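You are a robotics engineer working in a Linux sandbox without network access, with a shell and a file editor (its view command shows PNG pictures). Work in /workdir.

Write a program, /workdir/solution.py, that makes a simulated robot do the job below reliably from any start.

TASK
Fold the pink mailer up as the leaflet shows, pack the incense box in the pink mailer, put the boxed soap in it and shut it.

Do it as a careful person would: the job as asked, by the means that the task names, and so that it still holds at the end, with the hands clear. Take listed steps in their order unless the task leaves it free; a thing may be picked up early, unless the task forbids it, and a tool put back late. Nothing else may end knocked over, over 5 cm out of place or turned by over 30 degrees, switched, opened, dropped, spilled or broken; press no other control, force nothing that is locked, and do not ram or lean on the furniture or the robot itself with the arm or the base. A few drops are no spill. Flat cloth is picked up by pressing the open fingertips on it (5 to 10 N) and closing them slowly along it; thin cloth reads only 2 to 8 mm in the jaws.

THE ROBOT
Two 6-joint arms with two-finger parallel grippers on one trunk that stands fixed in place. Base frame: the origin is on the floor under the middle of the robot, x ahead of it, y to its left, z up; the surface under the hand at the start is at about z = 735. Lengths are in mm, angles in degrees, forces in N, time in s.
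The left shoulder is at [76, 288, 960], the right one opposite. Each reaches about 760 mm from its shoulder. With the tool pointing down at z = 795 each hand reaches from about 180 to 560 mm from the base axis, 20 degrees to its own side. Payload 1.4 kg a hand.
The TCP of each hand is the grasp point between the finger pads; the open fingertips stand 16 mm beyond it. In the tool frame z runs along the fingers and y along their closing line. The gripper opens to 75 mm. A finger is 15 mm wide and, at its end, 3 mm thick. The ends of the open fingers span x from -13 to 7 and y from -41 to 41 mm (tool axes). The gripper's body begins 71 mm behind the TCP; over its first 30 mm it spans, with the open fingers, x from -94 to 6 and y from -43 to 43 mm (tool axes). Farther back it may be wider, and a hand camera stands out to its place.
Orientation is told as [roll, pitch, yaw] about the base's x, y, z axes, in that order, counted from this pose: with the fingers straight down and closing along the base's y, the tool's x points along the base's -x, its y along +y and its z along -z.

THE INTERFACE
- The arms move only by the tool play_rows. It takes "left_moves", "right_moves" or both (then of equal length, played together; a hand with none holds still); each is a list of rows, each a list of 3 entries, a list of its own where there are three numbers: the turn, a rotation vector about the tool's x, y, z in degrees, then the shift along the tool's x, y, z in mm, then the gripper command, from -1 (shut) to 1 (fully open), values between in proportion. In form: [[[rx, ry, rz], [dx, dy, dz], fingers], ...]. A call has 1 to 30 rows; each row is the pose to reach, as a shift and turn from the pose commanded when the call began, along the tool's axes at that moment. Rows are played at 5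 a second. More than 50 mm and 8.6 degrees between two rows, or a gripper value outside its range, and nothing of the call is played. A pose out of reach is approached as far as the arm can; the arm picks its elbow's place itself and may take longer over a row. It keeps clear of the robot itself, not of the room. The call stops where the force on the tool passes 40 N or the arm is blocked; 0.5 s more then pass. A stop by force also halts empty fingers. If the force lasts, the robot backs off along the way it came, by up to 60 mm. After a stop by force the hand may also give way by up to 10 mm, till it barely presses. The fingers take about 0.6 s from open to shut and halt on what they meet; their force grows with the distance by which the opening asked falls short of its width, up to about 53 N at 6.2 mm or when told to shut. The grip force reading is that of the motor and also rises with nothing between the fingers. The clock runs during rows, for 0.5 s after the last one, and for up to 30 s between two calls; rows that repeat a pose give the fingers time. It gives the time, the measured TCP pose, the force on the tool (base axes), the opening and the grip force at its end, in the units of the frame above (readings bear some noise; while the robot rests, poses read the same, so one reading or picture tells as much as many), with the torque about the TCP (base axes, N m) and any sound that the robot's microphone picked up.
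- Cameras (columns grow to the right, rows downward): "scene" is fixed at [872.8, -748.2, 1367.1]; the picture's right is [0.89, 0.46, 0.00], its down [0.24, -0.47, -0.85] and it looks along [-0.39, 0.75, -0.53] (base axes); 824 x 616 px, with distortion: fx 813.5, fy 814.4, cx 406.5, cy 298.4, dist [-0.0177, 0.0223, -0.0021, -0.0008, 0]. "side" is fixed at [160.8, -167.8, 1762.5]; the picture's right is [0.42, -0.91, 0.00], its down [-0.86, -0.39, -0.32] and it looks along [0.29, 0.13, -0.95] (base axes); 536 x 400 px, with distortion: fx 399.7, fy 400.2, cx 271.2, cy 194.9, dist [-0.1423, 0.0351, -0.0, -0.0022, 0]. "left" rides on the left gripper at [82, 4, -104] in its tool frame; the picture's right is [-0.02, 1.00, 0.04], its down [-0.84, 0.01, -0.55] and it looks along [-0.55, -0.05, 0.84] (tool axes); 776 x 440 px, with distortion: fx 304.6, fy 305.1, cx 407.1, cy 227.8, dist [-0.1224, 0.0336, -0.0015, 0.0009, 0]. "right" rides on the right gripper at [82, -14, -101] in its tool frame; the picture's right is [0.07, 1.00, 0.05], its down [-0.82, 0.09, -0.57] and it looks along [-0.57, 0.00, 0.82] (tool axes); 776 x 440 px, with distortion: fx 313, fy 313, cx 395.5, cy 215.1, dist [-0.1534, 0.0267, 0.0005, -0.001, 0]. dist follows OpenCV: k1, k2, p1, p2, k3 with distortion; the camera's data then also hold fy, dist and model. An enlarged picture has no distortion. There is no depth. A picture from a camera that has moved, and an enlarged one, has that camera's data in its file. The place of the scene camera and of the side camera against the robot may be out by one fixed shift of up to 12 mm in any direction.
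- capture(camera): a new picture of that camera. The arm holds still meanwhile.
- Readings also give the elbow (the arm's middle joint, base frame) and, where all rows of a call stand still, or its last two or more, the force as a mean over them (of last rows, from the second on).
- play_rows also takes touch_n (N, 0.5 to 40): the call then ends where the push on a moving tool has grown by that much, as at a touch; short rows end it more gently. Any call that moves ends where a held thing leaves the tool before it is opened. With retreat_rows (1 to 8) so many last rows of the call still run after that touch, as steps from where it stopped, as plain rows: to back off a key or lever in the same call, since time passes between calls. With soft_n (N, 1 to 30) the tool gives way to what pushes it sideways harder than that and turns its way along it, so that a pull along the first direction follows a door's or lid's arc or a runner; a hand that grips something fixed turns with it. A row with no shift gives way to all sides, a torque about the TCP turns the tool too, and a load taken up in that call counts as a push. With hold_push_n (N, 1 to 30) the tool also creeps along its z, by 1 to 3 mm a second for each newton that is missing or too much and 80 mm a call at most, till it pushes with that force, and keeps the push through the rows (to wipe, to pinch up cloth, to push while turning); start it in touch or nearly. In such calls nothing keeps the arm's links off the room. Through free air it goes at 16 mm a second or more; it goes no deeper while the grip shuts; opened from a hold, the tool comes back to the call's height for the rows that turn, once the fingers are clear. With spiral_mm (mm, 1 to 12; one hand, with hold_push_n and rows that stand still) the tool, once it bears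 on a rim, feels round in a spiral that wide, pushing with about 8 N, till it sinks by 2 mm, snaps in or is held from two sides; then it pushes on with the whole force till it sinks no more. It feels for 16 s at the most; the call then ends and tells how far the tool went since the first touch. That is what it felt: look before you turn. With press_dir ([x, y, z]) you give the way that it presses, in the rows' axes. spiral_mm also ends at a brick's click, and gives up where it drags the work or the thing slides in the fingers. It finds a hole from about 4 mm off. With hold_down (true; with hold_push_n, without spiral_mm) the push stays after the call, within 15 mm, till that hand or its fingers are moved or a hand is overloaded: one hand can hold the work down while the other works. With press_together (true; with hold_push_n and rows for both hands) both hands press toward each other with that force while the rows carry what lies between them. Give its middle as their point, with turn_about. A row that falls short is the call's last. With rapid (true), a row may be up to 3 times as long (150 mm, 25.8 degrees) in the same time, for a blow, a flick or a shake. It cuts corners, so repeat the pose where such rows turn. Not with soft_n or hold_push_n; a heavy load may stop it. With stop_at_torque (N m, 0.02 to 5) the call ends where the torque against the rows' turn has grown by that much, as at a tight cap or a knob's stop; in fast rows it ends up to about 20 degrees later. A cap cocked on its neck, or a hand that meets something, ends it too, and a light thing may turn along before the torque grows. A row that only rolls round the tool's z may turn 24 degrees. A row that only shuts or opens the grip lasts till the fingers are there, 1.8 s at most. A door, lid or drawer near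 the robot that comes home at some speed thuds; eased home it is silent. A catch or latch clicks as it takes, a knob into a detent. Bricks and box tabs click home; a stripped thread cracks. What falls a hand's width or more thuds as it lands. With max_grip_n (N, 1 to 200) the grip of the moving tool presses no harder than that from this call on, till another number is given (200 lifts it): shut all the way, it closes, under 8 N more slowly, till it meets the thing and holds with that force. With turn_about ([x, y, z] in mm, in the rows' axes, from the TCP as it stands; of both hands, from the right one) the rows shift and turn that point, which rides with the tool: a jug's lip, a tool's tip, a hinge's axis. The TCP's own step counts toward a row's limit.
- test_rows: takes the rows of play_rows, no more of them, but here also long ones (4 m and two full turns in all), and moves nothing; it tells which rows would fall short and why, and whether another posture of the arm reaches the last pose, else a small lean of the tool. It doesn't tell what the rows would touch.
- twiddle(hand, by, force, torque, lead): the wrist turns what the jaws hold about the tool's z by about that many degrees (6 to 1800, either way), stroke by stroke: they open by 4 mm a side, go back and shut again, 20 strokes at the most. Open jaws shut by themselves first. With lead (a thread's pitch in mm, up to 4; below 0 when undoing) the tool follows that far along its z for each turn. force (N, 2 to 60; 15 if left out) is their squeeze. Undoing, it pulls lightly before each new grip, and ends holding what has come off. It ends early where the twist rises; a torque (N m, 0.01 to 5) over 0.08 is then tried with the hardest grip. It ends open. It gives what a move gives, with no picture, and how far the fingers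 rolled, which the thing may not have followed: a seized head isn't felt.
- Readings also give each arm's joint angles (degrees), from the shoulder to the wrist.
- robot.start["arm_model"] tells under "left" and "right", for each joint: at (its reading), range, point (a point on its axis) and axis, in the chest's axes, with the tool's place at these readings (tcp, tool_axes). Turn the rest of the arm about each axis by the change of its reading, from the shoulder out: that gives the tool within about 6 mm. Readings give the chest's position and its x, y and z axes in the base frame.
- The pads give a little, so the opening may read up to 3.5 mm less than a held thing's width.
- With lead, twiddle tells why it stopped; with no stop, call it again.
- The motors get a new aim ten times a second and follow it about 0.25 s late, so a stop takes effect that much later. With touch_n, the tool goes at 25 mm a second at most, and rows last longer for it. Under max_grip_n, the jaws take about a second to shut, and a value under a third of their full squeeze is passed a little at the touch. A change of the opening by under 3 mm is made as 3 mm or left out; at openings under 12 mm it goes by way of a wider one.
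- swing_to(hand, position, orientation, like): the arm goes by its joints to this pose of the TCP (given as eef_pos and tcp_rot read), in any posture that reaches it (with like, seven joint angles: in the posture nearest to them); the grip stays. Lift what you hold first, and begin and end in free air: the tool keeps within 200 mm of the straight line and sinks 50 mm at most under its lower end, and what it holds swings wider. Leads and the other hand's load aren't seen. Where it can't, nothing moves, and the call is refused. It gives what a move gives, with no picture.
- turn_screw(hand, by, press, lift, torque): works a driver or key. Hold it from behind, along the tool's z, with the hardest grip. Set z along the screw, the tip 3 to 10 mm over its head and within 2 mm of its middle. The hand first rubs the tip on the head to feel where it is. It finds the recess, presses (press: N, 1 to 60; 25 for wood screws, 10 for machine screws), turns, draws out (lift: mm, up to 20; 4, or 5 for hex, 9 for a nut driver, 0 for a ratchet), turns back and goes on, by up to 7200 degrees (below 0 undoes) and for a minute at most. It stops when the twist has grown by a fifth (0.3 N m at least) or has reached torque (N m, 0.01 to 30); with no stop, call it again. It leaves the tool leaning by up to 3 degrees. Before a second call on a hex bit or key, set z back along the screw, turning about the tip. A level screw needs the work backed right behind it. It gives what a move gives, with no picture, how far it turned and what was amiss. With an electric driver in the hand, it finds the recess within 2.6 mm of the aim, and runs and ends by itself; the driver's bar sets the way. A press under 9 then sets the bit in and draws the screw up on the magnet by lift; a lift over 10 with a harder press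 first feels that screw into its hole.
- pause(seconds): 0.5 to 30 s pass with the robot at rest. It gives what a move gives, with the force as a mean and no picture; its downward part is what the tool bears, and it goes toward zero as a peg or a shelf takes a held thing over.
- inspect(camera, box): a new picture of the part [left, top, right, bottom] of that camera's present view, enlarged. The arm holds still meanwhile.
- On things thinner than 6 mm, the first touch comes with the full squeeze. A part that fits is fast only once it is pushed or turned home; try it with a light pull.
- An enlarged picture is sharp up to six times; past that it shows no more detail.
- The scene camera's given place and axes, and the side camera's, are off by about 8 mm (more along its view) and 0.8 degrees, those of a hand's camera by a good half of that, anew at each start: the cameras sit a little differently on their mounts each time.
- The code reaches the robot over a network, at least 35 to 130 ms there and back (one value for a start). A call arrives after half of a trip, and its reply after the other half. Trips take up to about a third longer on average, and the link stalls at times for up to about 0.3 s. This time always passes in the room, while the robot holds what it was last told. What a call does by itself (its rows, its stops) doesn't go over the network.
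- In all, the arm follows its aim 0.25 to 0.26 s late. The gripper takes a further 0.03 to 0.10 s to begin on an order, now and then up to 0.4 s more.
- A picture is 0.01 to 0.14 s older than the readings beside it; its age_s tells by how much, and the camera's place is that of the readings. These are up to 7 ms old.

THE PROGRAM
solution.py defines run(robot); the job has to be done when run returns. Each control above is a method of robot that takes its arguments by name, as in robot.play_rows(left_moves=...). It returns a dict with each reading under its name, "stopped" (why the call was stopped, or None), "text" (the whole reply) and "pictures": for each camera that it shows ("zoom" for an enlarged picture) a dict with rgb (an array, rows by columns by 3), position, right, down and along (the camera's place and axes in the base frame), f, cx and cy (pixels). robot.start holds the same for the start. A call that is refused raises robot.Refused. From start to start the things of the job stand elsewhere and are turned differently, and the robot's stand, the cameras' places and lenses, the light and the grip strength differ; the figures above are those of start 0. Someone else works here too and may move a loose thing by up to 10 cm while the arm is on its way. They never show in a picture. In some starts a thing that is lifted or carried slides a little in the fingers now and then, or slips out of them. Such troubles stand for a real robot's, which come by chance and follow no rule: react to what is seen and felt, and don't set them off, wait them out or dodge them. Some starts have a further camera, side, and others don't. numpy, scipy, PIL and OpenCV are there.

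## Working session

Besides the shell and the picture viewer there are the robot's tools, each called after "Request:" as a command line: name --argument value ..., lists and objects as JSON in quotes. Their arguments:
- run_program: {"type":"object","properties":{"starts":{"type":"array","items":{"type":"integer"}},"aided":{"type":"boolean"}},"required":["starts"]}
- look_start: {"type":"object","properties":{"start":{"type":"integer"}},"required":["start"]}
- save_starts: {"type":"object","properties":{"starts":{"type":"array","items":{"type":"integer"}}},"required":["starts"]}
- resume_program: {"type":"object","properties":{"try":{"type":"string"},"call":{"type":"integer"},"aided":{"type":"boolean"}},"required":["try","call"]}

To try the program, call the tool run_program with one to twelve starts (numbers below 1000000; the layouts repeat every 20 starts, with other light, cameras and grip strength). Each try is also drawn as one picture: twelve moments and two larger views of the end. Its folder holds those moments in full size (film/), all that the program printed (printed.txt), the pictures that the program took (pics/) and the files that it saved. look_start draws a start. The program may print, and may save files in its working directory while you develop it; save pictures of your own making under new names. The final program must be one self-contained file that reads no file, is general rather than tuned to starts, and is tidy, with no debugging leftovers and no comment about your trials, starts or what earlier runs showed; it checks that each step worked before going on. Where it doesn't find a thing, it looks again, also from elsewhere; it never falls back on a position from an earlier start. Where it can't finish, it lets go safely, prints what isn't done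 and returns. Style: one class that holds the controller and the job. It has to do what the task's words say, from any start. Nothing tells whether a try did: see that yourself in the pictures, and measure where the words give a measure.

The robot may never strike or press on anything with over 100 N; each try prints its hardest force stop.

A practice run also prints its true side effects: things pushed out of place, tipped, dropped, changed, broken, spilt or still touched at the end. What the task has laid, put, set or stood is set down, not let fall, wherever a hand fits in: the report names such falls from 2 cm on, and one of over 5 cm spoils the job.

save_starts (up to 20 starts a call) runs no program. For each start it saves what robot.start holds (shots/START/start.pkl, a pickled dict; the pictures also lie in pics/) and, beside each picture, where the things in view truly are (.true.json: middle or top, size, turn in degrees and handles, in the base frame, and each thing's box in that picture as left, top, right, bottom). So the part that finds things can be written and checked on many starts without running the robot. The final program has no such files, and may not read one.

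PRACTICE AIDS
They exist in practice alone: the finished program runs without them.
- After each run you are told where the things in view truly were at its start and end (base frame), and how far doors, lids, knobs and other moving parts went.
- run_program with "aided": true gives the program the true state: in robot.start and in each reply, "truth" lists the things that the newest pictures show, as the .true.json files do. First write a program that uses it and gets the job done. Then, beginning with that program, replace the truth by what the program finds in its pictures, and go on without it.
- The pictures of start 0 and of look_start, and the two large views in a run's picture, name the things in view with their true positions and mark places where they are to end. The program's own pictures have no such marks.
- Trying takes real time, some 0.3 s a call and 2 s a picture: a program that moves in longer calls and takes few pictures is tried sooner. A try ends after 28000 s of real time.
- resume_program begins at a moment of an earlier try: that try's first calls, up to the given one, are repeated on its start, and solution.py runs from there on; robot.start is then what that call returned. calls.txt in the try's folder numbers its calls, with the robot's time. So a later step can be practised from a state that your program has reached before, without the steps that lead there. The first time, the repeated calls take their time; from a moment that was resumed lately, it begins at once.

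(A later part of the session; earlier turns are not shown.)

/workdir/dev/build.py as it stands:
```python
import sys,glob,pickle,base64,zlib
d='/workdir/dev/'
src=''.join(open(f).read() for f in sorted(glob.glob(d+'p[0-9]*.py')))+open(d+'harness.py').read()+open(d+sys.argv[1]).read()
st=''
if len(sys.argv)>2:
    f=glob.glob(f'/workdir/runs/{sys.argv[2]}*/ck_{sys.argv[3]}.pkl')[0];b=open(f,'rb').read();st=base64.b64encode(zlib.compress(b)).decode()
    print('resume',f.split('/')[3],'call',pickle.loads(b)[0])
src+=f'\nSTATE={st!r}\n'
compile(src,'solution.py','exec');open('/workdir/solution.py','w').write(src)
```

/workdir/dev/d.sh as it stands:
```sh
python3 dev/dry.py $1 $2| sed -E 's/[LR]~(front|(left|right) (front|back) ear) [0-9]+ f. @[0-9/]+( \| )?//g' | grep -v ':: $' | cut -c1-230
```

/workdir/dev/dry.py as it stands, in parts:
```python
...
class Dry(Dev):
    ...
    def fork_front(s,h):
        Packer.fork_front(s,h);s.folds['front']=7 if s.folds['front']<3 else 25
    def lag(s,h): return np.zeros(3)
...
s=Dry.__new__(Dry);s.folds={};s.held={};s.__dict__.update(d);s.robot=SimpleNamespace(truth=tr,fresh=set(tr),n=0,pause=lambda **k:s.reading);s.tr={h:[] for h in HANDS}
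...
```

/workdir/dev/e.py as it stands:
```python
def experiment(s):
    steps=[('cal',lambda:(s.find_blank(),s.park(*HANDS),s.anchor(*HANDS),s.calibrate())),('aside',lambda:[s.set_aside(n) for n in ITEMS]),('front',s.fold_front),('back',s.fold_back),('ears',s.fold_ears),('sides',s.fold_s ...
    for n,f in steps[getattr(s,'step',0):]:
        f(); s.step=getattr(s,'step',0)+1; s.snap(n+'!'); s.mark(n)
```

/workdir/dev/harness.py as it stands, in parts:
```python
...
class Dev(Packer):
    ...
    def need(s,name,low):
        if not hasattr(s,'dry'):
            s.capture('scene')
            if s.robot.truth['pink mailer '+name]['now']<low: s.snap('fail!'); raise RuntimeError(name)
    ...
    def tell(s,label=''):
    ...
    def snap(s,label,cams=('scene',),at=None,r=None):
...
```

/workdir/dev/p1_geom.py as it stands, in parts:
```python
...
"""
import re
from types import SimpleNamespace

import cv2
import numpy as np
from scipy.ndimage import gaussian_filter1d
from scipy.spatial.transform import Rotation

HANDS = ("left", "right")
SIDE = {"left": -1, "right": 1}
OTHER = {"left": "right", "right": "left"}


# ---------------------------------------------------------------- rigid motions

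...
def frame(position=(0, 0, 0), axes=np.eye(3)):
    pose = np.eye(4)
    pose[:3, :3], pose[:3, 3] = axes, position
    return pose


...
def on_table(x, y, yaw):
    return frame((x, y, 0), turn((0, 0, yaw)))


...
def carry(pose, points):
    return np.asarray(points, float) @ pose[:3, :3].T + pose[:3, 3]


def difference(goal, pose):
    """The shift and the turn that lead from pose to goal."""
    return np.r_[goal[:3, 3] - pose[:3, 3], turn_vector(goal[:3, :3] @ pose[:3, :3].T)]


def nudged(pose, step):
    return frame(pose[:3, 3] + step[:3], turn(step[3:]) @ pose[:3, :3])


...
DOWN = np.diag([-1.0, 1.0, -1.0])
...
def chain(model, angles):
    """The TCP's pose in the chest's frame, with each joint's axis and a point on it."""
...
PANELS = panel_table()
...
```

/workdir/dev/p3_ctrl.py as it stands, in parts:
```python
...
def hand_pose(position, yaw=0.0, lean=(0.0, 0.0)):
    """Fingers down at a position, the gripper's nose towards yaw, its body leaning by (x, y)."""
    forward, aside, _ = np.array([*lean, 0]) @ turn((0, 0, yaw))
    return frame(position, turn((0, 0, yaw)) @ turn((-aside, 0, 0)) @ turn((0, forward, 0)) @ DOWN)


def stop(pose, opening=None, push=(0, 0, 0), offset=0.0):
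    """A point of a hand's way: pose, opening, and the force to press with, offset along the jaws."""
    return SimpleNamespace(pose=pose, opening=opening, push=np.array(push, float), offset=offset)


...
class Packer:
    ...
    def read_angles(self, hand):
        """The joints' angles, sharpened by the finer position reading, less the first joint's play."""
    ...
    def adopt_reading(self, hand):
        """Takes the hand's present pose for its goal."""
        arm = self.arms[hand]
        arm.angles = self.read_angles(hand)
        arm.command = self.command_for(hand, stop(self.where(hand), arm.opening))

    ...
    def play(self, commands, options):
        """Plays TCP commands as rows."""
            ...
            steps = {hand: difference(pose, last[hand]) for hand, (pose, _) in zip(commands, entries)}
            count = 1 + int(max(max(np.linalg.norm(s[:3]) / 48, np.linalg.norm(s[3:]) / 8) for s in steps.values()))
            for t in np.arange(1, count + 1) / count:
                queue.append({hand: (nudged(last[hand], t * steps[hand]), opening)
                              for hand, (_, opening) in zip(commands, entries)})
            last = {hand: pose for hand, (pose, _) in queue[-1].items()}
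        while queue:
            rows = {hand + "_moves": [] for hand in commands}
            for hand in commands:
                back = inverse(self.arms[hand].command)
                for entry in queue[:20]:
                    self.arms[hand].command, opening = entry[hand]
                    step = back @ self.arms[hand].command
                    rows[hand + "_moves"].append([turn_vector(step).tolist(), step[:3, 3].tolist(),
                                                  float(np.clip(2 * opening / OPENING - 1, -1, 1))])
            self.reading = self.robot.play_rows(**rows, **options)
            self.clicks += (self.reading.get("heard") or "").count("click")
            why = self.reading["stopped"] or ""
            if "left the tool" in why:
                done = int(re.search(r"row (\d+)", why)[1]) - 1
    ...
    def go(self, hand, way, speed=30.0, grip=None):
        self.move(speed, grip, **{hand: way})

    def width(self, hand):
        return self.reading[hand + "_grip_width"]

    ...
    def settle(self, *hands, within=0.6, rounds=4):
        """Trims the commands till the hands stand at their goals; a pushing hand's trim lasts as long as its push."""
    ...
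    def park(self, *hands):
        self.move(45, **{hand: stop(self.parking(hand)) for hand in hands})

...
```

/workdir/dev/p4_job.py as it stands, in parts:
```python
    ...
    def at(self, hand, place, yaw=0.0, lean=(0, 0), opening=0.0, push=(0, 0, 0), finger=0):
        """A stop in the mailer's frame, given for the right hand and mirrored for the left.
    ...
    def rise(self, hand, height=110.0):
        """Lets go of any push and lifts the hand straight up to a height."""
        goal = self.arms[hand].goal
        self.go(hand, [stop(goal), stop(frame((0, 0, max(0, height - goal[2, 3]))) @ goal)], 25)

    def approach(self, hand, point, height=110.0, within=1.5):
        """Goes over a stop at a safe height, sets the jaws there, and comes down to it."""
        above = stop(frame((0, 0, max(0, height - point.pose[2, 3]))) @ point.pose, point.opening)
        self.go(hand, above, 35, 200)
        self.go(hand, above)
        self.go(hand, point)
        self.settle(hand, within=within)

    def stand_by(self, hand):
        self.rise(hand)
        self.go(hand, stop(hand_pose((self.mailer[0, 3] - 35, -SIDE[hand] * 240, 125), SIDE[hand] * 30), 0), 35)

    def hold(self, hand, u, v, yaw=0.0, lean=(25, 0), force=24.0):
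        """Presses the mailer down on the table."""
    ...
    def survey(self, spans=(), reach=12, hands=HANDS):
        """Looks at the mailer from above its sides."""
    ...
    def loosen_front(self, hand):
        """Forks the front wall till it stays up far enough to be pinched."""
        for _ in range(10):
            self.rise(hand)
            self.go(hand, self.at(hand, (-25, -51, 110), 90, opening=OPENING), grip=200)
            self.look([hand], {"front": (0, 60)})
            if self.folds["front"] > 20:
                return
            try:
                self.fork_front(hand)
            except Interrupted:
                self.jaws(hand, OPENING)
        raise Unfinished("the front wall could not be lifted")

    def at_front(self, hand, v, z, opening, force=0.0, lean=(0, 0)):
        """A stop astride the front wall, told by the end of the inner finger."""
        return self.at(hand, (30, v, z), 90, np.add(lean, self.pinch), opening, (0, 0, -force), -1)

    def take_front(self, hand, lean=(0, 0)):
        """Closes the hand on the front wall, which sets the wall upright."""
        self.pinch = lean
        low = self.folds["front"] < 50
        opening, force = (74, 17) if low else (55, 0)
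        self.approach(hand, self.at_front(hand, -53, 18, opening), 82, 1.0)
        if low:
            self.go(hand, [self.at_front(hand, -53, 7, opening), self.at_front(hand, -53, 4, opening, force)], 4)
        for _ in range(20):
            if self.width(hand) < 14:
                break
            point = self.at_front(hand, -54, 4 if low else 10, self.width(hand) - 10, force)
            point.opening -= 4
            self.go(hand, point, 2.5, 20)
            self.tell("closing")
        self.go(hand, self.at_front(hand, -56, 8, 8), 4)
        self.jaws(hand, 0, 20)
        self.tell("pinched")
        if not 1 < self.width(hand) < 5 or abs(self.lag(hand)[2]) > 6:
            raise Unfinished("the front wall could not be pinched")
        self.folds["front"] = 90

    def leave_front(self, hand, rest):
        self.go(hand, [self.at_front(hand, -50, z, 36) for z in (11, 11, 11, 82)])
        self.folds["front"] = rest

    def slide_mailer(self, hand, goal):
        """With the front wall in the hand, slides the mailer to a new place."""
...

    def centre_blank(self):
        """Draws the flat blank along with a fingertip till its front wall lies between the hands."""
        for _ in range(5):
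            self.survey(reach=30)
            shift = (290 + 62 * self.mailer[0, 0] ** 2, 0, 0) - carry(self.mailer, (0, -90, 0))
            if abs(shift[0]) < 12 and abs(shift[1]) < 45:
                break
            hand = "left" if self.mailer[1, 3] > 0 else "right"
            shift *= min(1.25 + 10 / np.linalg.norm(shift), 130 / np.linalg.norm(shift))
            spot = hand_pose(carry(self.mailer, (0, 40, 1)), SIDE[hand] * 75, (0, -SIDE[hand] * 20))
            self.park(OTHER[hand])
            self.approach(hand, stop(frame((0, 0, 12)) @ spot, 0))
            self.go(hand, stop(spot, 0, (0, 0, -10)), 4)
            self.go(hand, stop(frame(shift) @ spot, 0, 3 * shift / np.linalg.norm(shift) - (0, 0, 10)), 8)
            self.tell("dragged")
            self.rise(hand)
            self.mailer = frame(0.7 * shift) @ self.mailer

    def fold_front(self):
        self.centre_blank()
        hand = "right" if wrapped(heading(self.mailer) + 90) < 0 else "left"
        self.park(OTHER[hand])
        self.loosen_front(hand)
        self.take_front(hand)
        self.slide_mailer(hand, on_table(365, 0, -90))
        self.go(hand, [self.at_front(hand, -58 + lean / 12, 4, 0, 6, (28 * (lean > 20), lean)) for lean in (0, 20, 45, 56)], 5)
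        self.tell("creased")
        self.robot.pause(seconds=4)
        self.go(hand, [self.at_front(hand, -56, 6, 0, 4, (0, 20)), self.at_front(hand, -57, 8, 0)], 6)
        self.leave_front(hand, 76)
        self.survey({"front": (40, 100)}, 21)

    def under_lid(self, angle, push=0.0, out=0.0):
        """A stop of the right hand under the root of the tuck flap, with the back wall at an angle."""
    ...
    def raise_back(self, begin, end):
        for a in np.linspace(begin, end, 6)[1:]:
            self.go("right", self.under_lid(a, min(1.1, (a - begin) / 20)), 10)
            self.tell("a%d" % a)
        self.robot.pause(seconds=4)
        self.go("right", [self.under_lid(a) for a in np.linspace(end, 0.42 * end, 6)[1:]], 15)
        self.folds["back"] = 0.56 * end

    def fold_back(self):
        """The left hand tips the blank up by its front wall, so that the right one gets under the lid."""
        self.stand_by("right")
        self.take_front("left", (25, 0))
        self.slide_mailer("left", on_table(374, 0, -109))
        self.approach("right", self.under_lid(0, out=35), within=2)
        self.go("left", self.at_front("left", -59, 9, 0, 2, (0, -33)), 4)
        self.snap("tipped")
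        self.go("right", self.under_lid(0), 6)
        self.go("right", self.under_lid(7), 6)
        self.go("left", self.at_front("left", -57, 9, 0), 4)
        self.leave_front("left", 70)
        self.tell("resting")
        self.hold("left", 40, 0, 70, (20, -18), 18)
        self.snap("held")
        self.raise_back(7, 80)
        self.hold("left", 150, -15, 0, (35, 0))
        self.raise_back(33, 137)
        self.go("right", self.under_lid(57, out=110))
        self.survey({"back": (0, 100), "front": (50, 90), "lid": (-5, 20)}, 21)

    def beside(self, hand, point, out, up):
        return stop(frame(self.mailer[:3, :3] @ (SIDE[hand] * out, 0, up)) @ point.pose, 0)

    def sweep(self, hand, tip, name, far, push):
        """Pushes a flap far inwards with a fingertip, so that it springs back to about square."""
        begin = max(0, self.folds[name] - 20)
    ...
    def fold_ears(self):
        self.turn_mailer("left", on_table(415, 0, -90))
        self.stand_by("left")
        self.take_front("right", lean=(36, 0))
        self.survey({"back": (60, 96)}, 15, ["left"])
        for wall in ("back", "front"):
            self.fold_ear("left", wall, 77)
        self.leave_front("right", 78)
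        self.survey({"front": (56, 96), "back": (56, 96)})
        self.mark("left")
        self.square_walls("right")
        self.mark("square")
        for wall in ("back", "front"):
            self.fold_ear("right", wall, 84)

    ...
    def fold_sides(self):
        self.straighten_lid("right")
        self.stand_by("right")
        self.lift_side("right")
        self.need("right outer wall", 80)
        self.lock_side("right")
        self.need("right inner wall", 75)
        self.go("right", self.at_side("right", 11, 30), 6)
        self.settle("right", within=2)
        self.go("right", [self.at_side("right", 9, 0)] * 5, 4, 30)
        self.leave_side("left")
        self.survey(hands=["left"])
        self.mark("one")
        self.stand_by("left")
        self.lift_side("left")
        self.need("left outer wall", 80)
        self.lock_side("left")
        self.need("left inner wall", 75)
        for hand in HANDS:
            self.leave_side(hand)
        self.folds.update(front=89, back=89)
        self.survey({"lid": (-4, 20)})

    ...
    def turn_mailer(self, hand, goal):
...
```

```bash
cd /workdir; for n in 14; do echo "#### $n"; sed -n '/mark aside/,/mark back/p' runs/063_start$n/log.txt | cut -c1-170; done; grep -h "^calib\|^off" runs/063*/log.txt | cut -c1-60
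```

```text
#### 14
== mark aside call 84 t 97.2
look8 x 412(-1) y -49(-2) yaw -113(-0)
dragged [400, -32, 745] y-114 t0 | R -1.8,5.4,4.4 e -0.4,16.4,3.4 F -1,5,10 w0.0 g46
look9 x 393(+0) y -35(-2) yaw -114(+0)
look10 x 394(+1) y -33(-0) yaw -114(+0) front 0(+0)
squeezed [398, -31, 745] y-114 t0 | R -25.3,-89.0,-1.4 e -0.3,-3.1,0.3 F 0,-4,22 w69.3 g12
half [399, -32, 745] y-114 t0 F:5 | R -25.7,-80.1,9.8 e -0.7,3.5,-3.1 F 3,-5,21 w55.6 g0
forked | R -25.8,-78.9,11.2 e -0.8,3.8,-3.9 F 2,-5,19 w55.6 g0
look11 x 394(+1) y -33(-1) yaw -114(+0) front 5(+0)
squeezed [398, -31, 745] y-114 t0 | R -23.2,-90.5,-1.6 e 1.8,-4.6,0.2 F -1,-2,22 w67.2 g13
half [399, -31, 745] y-114 t0 F:8 | R -23.4,-80.5,9.5 e 1.6,2.1,-3.0 F 1,-5,21 w53.1 g0
forked | R -25.1,-74.3,18.2 e -0.1,2.1,-4.8 F 1,-3,14 w53.1 g0
look12 x 394(+0) y -33(-1) yaw -114(+0) front 9(+0)
squeezed | R -26.1,-87.5,-1.7 e -1.1,-1.6,0.1 F 2,-4,24 w70.8 g7
half [404, -33, 745] y-114 t0 F:27 | R -27.5,-81.9,10.4 e -2.5,2.3,-2.7 F -3,-4,21 w59.6 g13
forked [404, -33, 745] y-115 t0 F:47 | R -28.8,-74.7,20.7 e -3.8,3.0,-3.5 F -5,-2,14 w58.8 g8
look13 x 398(+1) y -34(-1) yaw -114(+1) front 22(-0)
closing [403, -32, 745] y-115 t0 F:22 | R 31.2,-87.6,2.1 e 1.2,-1.1,-1.9 F -2,-0,17 w63.6 g5
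closing [404, -32, 745] y-115 t0 F:30 | R 31.4,-87.9,2.5 e 1.4,-7.1,-1.5 F -0,-2,20 w53.8 g13
closing F:48 | R 30.9,-81.2,2.4 e 0.9,-5.3,-1.6 F -2,-3,16 w41.6 g6
  ! 174 play_rows {'stopped': 'stopped in row 3 (right hand): the held thing left the tool; the commanded pose is now the measured one'}
  ! 175 swing_to {'stopped': 'stopped (right hand): the held thing left the tool; the commanded pose is now the measured one', 'stopped (right hand
closing [406, -34, 745] y-115 t0 F:64 | R 31.8,-71.1,1.6 e 1.8,-1.3,-2.4 F -0,0,14 w26.5 g2
  ! 178 play_rows {'stopped': 'stopped in row 4 (right hand): the held thing left the tool; the commanded pose is now the measured one'}
closing [407, -35, 745] y-114 t0 F:78 | R 33.1,-61.5,1.4 e 3.1,0.8,-2.6 F 1,-2,17 w10.9 g2
pinched [410, -35, 748] y-115 t2 F:85 B:2 | R 30.7,-53.9,9.4 e 0.7,6.1,1.4 F -0,1,-0 w2.5 g19
creased [409, -15, 759] y-100 t6 F:117 Rfe:-3 Rbe:3 Ro:3 Rt:3 | R 38.2,-28.7,20.6 e 8.2,24.7,16.6 F -3,3,18 w16.2 g26
look14 x 370(+1) y 4(-2) yaw -90(+0) front 78(-0)
front! [375, 7, 745] y-90 t0 F:79 Lfe:-1 Rfe:-1 Rbe:1 Rt:1 | L -156.3,-59.8,172.6 e 0.1,0.2,2.6 F 0,2,1 w0.0 g44 | R 161.1,-62.8,169.2 e -2.5,-2.8,-0.8 F -0,-0,-1 w0.0 g4
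== mark front call 199 t 252.9
closing B:-0 Ro:0 | L -28.8,-76.3,11.4 e 1.2,0.1,1.4 F -0,0,-1 w40.1 g0 | R 238.9,-36.4,123.8 e -4.7,-1.4,-1.2 F 1,-1,-0 w0.0 g44
closing | L -30.0,-69.0,12.2 e 0.0,0.1,2.2 F 0,-1,-0 w28.1 g0
closing | L -30.8,-63.7,11.0 e -0.8,-0.6,1.0 F -0,-0,-1 w16.2 g0
closing [379, 7, 745] y-90 t0 F:90 | L -30.1,-56.3,11.4 e -0.1,0.8,1.4 F -1,-1,0 w2.1 g60
pinched [378, 7, 745] y-90 t0 | L -29.5,-57.7,9.1 e 0.5,2.3,1.1 F -1,-0,-0 w2.5 g20
tipped [383, 3, 745] y-109 t0 F:58 Rw:1 | L -30.7,-61.3,7.0 e -0.7,-2.3,-2.0 F -1,0,4 w2.5 g20 | R 99.7,255.3,4.5 e -0.9,-0.7,-1.5 F -0,1,-1 w0.0 g44
resting [384, 3, 745] y-109 t0 F:79 | L -30.5,-68.2,83.6 e -0.5,-0.2,1.6 F 0,0,-1 w36.5 g0 | R 65.2,255.5,8.5 e 0.0,-1.1,0.6 F 1,-0,-0 w0.0 g44
held | L -42.6,-6.1,1.6 e -2.6,-6.1,1.6 F -0,-1,23 w0.0 g46
a21 | R 58.3,243.2,74.9 e -3.3,-1.4,3.5 F 0,-1,1 w0.0 g43
a36 | R 53.6,209.2,124.6 e -4.9,-6.8,2.0 F -1,2,-0 w0.0 g43
a50 | R 52.6,169.4,160.8 e -3.5,-8.7,1.3 F -1,4,-1 w0.0 g44
a65 | R 51.7,123.8,184.8 e -2.0,-8.0,-0.3 F -0,2,0 w0.0 g43
a80 | R 52.6,71.3,195.8 e 1.3,-9.2,-1.7 F -1,3,-0 w0.0 g43
a53 [384, 2, 745] y-109 t0 | L -153.0,-17.2,0.1 e -3.0,-2.2,0.1 F -1,-1,25 w0.0 g45 | R 53.1,162.8,165.7 e -2.5,-7.4,0.6 F -0,2,-1 w0.0 g43
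a74 | R 50.3,90.8,193.2 e -1.8,-9.0,-1.4 F -0,-0,0 w0.0 g43
a95 | R 49.9,18.7,192.4 e 1.0,-7.0,-3.2 F 0,-1,-0 w0.0 g44
a116 | R 49.0,-49.3,167.1 e 3.1,-7.5,-3.6 F -0,1,0 w0.0 g44
a137 | R 47.3,-101.0,118.5 e 4.3,-5.3,-4.7 F 0,-0,1 w0.0 g43
look18 x 377(-1) y -1(-2) yaw -109(+0) back -0(-0) front 80(+2) lid 1(+0)
back! F:78 Lfe:-1 Rfe:-1 Rbe:1 Rw:1? | L -154.2,-78.6,170.2 e -0.6,-0.7,0.2 F -1,1,-0 w0.0 g46 | R 166.1,-49.4,167.7 e 1.1,-1.6,-2.3 F -0,1,0 w0.0 g44
== mark back call 254 t 349.7
calibration 0.66 [-0.16, -0.79, 8.74, 474.37, -150.42, 16.94
off [-3.6  3.6]
calibration 0.66 [-0.25, -0.81, 11.97, 338.08, -21.61, -51.7
off [-3.9  4.4]
calibration 0.64 [-0.05, -0.99, -3.87, 412.67, -46.95, -113.
off [-6.3 -1. ]
calibration 0.72 [-0.46, -1.39, 4.0, 406.29, 151.73, -179.04
off [-6.7  2.7]
calibration 0.62 [0.23, -0.77, 6.77, 343.94, -72.22, -96.75,
off [-3.1 -2.2]
calibration 0.82 [-0.07, -0.92, -0.21, 331.62, 33.46, -121.6
off [-4.4  0.5]
```

```bash
cd /workdir; for n in 5 8; do echo "#### $n"; sed -n '/mark aside/,/mark front/p' runs/063_start$n/log.txt | grep -v "^squeezed\|^half" | cut -c1-140; done; grep -h creased runs/0[3-6]*/log.txt | cut -c1-140; sed -n 183,192p runs/063_start14/calls.txt | cut -c1-200
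```

```text
#### 5
== mark aside call 88 t 104.9
look8 x 344(+0) y -74(-2) yaw -97(+0)
dragged [365, -33, 734] y-97 t0 | R -50.2,52.2,3.2 e 43.6,-27.7,2.2 F 7,-4,17 w0.0 g39
look9 x 366(+1) y -29(-1) yaw -97(-0)
dragged [372, -22, 733] y-97 t0 | R -1.1,40.5,4.2 e 31.5,-20.3,3.2 F 4,-3,13 w0.0 g39
look10 x 371(+0) y -23(-2) yaw -97(-0)
look11 x 371(+0) y -24(-2) yaw -97(-0) front 1(+1)
forked F:29 | R -24.6,-81.6,15.9 e 0.4,1.6,0.6 F 2,-5,20 w68.4 g10
look12 x 370(+0) y -21(+0) yaw -97(-0) front 12(+0)
forked [378, -19, 733] y-97 t0 F:46 | R -26.8,-77.0,21.9 e -1.8,0.3,-1.9 F -4,-1,14 w57.1 g14
look13 x 375(+0) y -21(+0) yaw -97(-0) front 19(-3)
forked [380, -19, 733] y-97 t0 F:64 | R -26.4,-75.7,19.4 e -1.4,-0.4,-2.7 F -4,-1,13 w52.5 g7
look14 x 377(+0) y -21(+0) yaw -97(-0) front 31(-3)
closing [379, -19, 734] y-97 t0 F:34 | R 32.2,-88.5,3.0 e 2.2,-1.9,-1.0 F -1,1,18 w60.9 g0
closing [378, -18, 733] y-97 t0 F:43 | R 31.7,-84.0,3.3 e 1.7,-4.5,-0.7 F -0,-1,15 w47.6 g2
closing F:58 | R 31.3,-78.4,3.4 e 1.3,-5.6,-0.6 F -1,-2,14 w33.6 g2
closing [377, -18, 733] y-97 t0 F:73 | R 31.4,-71.2,3.1 e 1.4,-5.4,-0.9 F 2,-3,17 w17.7 g3
  ! 196 play_rows {'stopped': 'stopped in row 4 (right hand): the held thing left the tool; the commanded pose is now the measured one'}
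closing [378, -19, 733] y-97 t0 F:86 | R 31.8,-62.0,3.0 e 1.8,-4.1,-1.0 F -0,-1,21 w3.5 g4
pinched [379, -20, 736] y-97 t3 F:86 B:3 | R 32.8,-59.6,10.2 e 2.8,0.4,2.2 F -0,0,-0 w2.6 g17
creased [404, -25, 742] y-102 t4 F:118 B:0 Rfe:-4 Rbe:3 Ro:3 Rt:2 | R 45.7,-31.6,15.8 e 15.7,21.8,11.8 F -4,3,18 w15.4 g22
look15 x 368(+1) y 3(-2) yaw -90(+0) front 71(-4)
front! [370, 7, 734] y-90 t0 F:75 Rfe:-1 Rbe:1 Rt:1 | L -156.2,-55.4,171.9 e 0.8,2.6,1.9 F -0,1,0 w0.0 g39 | R 160.5,-57.4,171.2 e -2.5,0.6,
== mark front call 216 t 282.9
#### 8
== mark aside call 86 t 104.8
look8 x 332(+0) y 34(+1) yaw -122(+0)
dragged [381, -35, 741] y-121 t0 | L 39.7,122.9,4.0 e -16.9,-34.1,3.0 F -2,-9,13 w0.0 g39
look9 x 381(+0) y -40(+0) yaw -121(-0)
look10 x 381(+0) y -41(-0) yaw -121(+0) front -1(-1)
forked F:29 | R -24.1,-80.0,14.8 e 0.9,3.5,-0.6 F -1,-4,25 w68.2 g11
look11 x 380(+0) y -40(-1) yaw -121(+0) front 11(-0)
forked [386, -41, 741] y-121 t0 F:54 | R -26.4,-76.1,21.2 e -1.4,-0.1,-1.5 F 1,-5,12 w58.7 g6
look12 x 382(+0) y -41(-1) yaw -121(+0) front 27(-0)
closing [385, -41, 742] y-121 t0 F:27 | R 32.0,-88.2,2.1 e 2.0,-1.9,-1.9 F 3,-1,17 w62.3 g0
  ! 156 play_rows {'stopped': 'stopped in row 3 (right hand): the held thing left the tool; the commanded pose is now the measured one'}
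closing [386, -42, 742] y-121 t0 F:40 | R 33.4,-83.3,2.8 e 3.4,-3.2,-1.2 F -1,-1,19 w48.0 g4
closing [386, -42, 741] y-121 t0 F:53 | R 33.7,-77.8,2.5 e 3.7,-4.8,-1.5 F 0,-4,21 w37.0 g4
closing [385, -42, 741] y-121 t0 F:68 | R 33.6,-70.7,2.6 e 3.6,-3.2,-1.4 F 4,-3,16 w23.0 g3
  ! 162 play_rows {'stopped': 'stopped in row 3 (right hand): the held thing left the tool; the commanded pose is now the measured one'}
  ! 163 swing_to {'stopped': 'stopped (right hand): the held thing left the tool; the commanded pose is now the measured one', 'stopped (rig
closing [386, -43, 741] y-121 t0 F:81 | R 34.2,-62.2,2.4 e 4.2,-1.7,-1.6 F -0,-1,18 w8.8 g2
pinched [387, -43, 744] y-121 t2 F:86 B:2 | R 32.9,-57.7,8.7 e 2.9,2.3,0.7 F -1,-1,1 w2.5 g19
creased [409, -21, 763] y-103 t8 F:116 Rfe:-3 Rbe:2 Ro:3 Rt:4 | R 40.2,-28.4,27.3 e 10.2,25.0,23.3 F -4,3,20 w14.7 g23
look13 x 365(-0) y 3(-2) yaw -90(+0) front 69(-3)
front! [369, 4, 742] y-90 t0 F:72 Rfe:-1 Rbe:1 Rt:1 | L -156.5,-53.6,169.5 e 0.9,1.0,-0.5 F 1,1,0 w0.0 g40 | R 158.9,-55.6,171.9 e -3.7,-1.0
== mark front call 183 t 236.2
creased | L 27.0,-53.8,3.5 e -3.0,-0.5,-0.5 F -0,-3,8 w0.0 g30
creased [377, 45, 732] y-76 t5 F:117 Lfe:-1 Lbe:1 Lo:2 | L -2.2,-28.8,14.9 e -32.2,24.5,10.9 F 4,8,18 w12.2 g25
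creased [341, -15, 738] y-174 t0 | R -28.5,-62.1,6.3 e 1.5,-8.8,2.3 F 0,-6,6 w0.0 g0
creased [409, -15, 759] y-100 t6 F:117 Rfe:-3 Rbe:3 Ro:3 Rt:3 | R 38.2,-28.7,20.6 e 8.2,24.7,16.6 F -3,3,18 w16.2 g26
creased [404, -25, 742] y-102 t4 F:118 B:0 Rfe:-4 Rbe:3 Ro:3 Rt:2 | R 45.7,-31.6,15.8 e 15.7,21.8,11.8 F -4,3,18 w15.4 g22
creased [409, -21, 763] y-103 t8 F:116 Rfe:-3 Rbe:2 Ro:3 Rt:4 | R 40.2,-28.4,27.3 e 10.2,25.0,23.3 F -4,3,20 w14.7 g23
183 229.1 s play_rows
184 230.0 s play_rows
185 232.2 s play_rows
186 233.2 s play_rows
187 234.1 s play_rows
188 238.6 s play_rows
189 243.1 s pause
190 246.1 s play_rows
191 247.8 s play_rows
192 248.8 s play_rows
```

```bash
cd /workdir; python3 - <<'E'
import re
def sub(s,a,b):
    assert s.count(a)==1,(s.count(a),a);return s.replace(a,b)
def func(s,name,new):
    m=re.search(r'    def %s\(self.*?(?=\n    def |\n    # ---|\Z)'%name,s,re.S);assert m,name;return s[:m.start()]+new.strip('\n')+'\n'+s[m.end():]
open('dev/ed_util.py','w').write('''import re
class F:
    def __init__(s,p): s.p='/workdir/dev/'+p;s.s=open(s.p).read()
    def sub(s,a,b,n=1):
        assert s.s.count(a)==n,(s.s.count(a),a);s.s=s.s.replace(a,b);open(s.p,'w').write(s.s)
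    def func(s,name,new):
        m=re.search(r'    def %s\\(self.*?(?=\\n    def |\\n    # ---|\\Z)'%name,s.s,re.S);assert m,name
        s.s=s.s[:m.start()]+(new.strip('\\n')+'\\n'+s.s[m.end():] if new else s.s[m.end()+1:]);open(s.p,'w').write(s.s)
C,J,V,G=F('p3_ctrl.py'),F('p4_job.py'),F('p2_vision.py'),F('p1_geom.py')
''')
exec(open('dev/ed_util.py').read())
C.sub("""                done = int(re.search(r"row (\\d+)", why)[1]) - 1
                for hand in commands:
                    self.arms[hand].command = queue[done][hand][0]
                self.anchor(*HANDS)
                del queue[:done]
""","""                done = int(re.search(r"row (\\d+)", why)[1])
                self.resume(queue[done - 1])
                del queue[:done]
""")
C.sub("""                for hand in commands:
                    self.adopt_reading(hand)
                self.anchor(*HANDS)
""","""                for hand in HANDS:
                    self.adopt_reading(hand)
                self.anchor()
""")
C.func('anchor','''
    def anchor(self):
        """Gives the measured poses as absolute commands, since a stop replaces the commands by unknown ones."""
        for _ in range(4):
            stopped = False
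            for hand, arm in self.arms.items():
                arm.command = self.chest @ chain(arm.model, self.read_angles(hand) + arm.trim)[0]
                angles = Rotation.from_matrix(arm.command[:3, :3] @ DOWN).as_euler("xyz", degrees=True)
                with suppress(self.robot.Refused):
                    self.reading = self.robot.swing_to(hand=hand, position=arm.command[:3, 3].tolist(),
                                                       orientation=angles.tolist())
                    stopped = stopped or self.reading["stopped"]
            if not stopped:
                break

    def resume(self, row):
        """After a stop in this row, brings both hands' commands back to where they were."""
        wanted = {**{hand: (arm.command, arm.opening) for hand, arm in self.arms.items()}, **row}
        self.anchor()
        steps = {hand: difference(self.arms[hand].command, pose) for hand, (pose, _) in wanted.items()}
        self.play({hand: [(nudged(pose, t * steps[hand]), opening) for t in (0.8, 0.6, 0.4, 0.2, 0)]
                   for hand, (pose, opening) in wanted.items()}, {})
''')
G.sub("import re\n","import re\nfrom contextlib import suppress\n")
J.sub('if self.folds["front"] > 20:','if self.folds["front"] > 26:')
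J.sub("        for _ in range(20):\n            if self.width(hand) < 14:","        for _ in range(10):\n            if self.width(hand) < 14:")
J.func('centre_blank','''
    def centre_blank(self):
        """Draws the flat blank along with a fingertip till its front wall lies between the hands."""
        for _ in range(8):
            self.survey(reach=30)
            shift = (290 + 62 * self.mailer[0, 0] ** 2, 0, 0) - carry(self.mailer, (0, -90, 0))
            if -18 < shift[0] < 12 and abs(shift[1]) < 45:
                break
            hand = "left" if self.mailer[1, 3] > 0 else "right"
            way = shift / np.linalg.norm(shift)
            shift = way * min(1.15 * np.linalg.norm(shift), 130)
            spot = hand_pose(carry(self.mailer, (0, 40, 1)), SIDE[hand] * 75, 10 * way[:2])
            self.park(OTHER[hand])
            self.approach(hand, stop(frame((0, 0, 12)) @ spot, 0))
            self.go(hand, stop(spot, 0, (0, 0, -8)), 4)
            self.go(hand, stop(frame(shift) @ spot, 0, 4 * way - (0, 0, 8)), 8)
            self.settle(hand, within=6, rounds=2)
            self.tell("dragged")
            self.rise(hand)
            self.mailer = frame(0.8 * shift) @ self.mailer
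''')
J.sub("""        self.go(hand, [self.at_front(hand, -58 + lean / 12, 4, 0, 6, (28 * (lean > 20), lean)) for lean in (0, 20, 45, 56)], 5)
""","""        self.go(hand, [self.at_front(hand, -55, 3, 9, 10)] * 3, 4)
        self.pinch = (28, 0)
        self.go(hand, self.at_front(hand, -55, 5, 9, 10), 4)
        self.tell("reseated")
        self.go(hand, [self.at_front(hand, -58 + lean / 12, 5, 0, 6, (0, lean)) for lean in (0, 0, 0, 0, 20, 45, 56)], 5)
""")
J.func('fold_back','''
    def fold_back(self):
        """The left hand lifts the blank by its front wall, so that the right one gets under the lid."""
        def low(u, z):
            return self.at("right", (u, 241, z), 10, (55, -4), 0, (0, 0, -1))

        self.stand_by("right")
        self.take_front("left", (25, 0))
        self.approach("right", low(105, 8), within=1)
        self.go("left", [self.at_front("left", -59, z, 0, 0, (0, lean)) for z, lean in [(45, -12), (85, -25)]], 5)
        self.snap("tipped")
        self.go("right", [low(95, 1), low(62, 1)], 4)
        self.snap("under")
        self.go("right", self.under_lid(8), 6)
        self.go("left", [self.at_front("left", -58, z, 0, 0, (0, lean)) for z, lean in [(45, -12), (8, -6)]], 5)
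        self.leave_front("left", 72)
        self.tell("resting")
        self.hold("left", 40, 0, 70, (18, -16), 18)
        self.snap("held")
        self.raise_back(8, 80)
        self.need("back wall", 25)
        self.hold("left", 150, -15, 0, (35, 0))
        self.raise_back(33, 137)
        self.go("right", self.under_lid(57, out=110))
        self.survey({"back": (0, 100), "front": (50, 90), "lid": (-5, 20)}, 21)
''')
J.sub("""        self.turn_mailer("left", on_table(415, 0, -90))
        self.stand_by("left")
        self.take_front("right", lean=(36, 0))
""","""        self.stand_by("left")
        self.take_front("right", lean=(36, 0))
        self.slide_mailer("right", on_table(415, 0, -90))
""")
E
sed -i 's/s.anchor(\*HANDS)/s.anchor()/' dev/e.py
cat > dev/ed.py <<'E'
def experiment(s):
    for L in [(478,-154,17),(413,149,-179),(336,33,-122),(342,-26,-52),(447,0,-72)]:
        print('==',L);s.park(*HANDS)
        s.mailer=on_table(*L);s.folds=dict.fromkeys(PANELS,0.)
        s.fold_front()
    print('back');s.fold_back()
E
python3 dev/build.py ed.py 025 over;  sh dev/d.sh 22 6 | grep -v ":: R~tuck . f+ @./.$" | sed 's/<experiment:[0-9]*//' | cut -c1-150 | head -40
```

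```text
resume 025_start14 call 96
== (478, -154, 17)
rise:803<centre_blank:1008 :: ik right -24 [ 58.  71.  18.  85. 100.  -1.] @1/2
rise:803<survey:843 :: ik right -24 [ 58.  71.  18.  85. 100.  -1.] @1/2Traceback (most recent call last):
  File "/workdir/dev/dry.py", line 68, in <module>
    experiment(s);print('dry: rows',s.rows,'calls',s.calls)
    ~~~~~~~~~~^^^
  File "/workdir/solution.py", line 1492, in experiment
    s.fold_front()
    ~~~~~~~~~~~~^^
  File "/workdir/solution.py", line 1015, in fold_front
    self.loosen_front(hand)
    ~~~~~~~~~~~~~~~~~^^^^^^
  File "/workdir/solution.py", line 949, in loosen_front
    raise Unfinished("the front wall could not be lifted")
Unfinished: the front wall could not be lifted
```

```bash
cd /workdir; sed -i "s/if s.folds\['front'\]<3 else 25/if s.folds['front']<3 else 30/" dev/dry.py; python3 - <<'E'
exec(open('dev/ed_util.py').read())
J.sub("""            hand = "left" if self.mailer[1, 3] > 0 else "right"
            way = shift""","""            way = shift""")
J.sub("""            spot = hand_pose(carry(self.mailer, (0, 40, 1)), SIDE[hand] * 75, 10 * way[:2])
""","""            middle = carry(self.mailer, (0, 40, 1))
            hand = "left" if middle[1] + shift[1] / 2 > 0 else "right"
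            spot = hand_pose(middle, SIDE[hand] * 75, 6 * way[:2])
""")
E
python3 dev/build.py ed.py 025 over;  sh dev/d.sh 22 6 | grep -v ":: R~tuck . f+ @./.$" | sed 's/<experiment:[0-9]*//' | cut -c1-150 | head -40
```

```text
resume 025_start14 call 96
== (478, -154, 17)
== (413, 149, -179)
== (336, 33, -122)
== (342, -26, -52)
== (447, 0, -72)
approach:808<centre_blank:1004 :: ik left -19 [ 35.  70.  18.  85.  84. -59.] @0/1
approach:809<centre_blank:1004 :: ik left -19 [ 35.  70.  18.  85.  84. -59.] @0/1
fork_front:932<loosen_front:946 :: ik left -5 [ 39.  75.  38.  85.  54. -40.] @0/1
fork_front:935<loosen_front:946 :: ik left -4 [ 39.  75.  39.  85.  54. -40.] @2/5
back
approach:808<fold_back:1054 :: ik right -6 [ 5. 80. 18. 56. 37. 18.] @0/1
approach:809<fold_back:1054 :: ik right -6 [ 5. 80. 18. 56. 37. 18.] @0/1
approach:810<fold_back:1054 :: ik right -5 [ 5. 82. 18. 54. 37. 17.] @0/1
fold_back:1057 :: ik right -5 [ 5. 91. 18. 46. 37. 17.] @0/2
fold_back:1059 :: ik right -4 [ 9. 91. 18. 40. 40. 22.] @0/1 | R~lid 1 f+ @0/1
dry: rows 2023 calls 345
```

```bash
cd /workdir; python3 - <<'E'
exec(open('dev/ed_util.py').read())
J.sub("on_table(365, 0, -90)","on_table(350, 0, -90)")
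J.sub("middle = carry(self.mailer, (0, 40, 1))","middle = carry(self.mailer, (0, 15, 1))")
E
cat > dev/ed.py <<'E'
def experiment(s):
    s.mailer=on_table(447,0,-72);s.fold_front();s.fold_back()
E
python3 dev/build.py ed.py 025 over;  sh dev/d.sh 22 6 | grep -v ":: R~tuck . f+ @./.$" | sed 's/<experiment:[0-9]*//' | cut -c1-150 | head -40; python3 dev/build.py e.py
```

```text
resume 025_start14 call 96
fork_front:932<loosen_front:946 :: ik left -5 [ 39.  75.  38.  85.  54. -40.] @0/1
fork_front:935<loosen_front:946 :: ik left -4 [ 39.  75.  39.  85.  54. -40.] @2/5
fold_back:1059 :: R~lid 1 f- @0/1
dry: rows 589 calls 94
```

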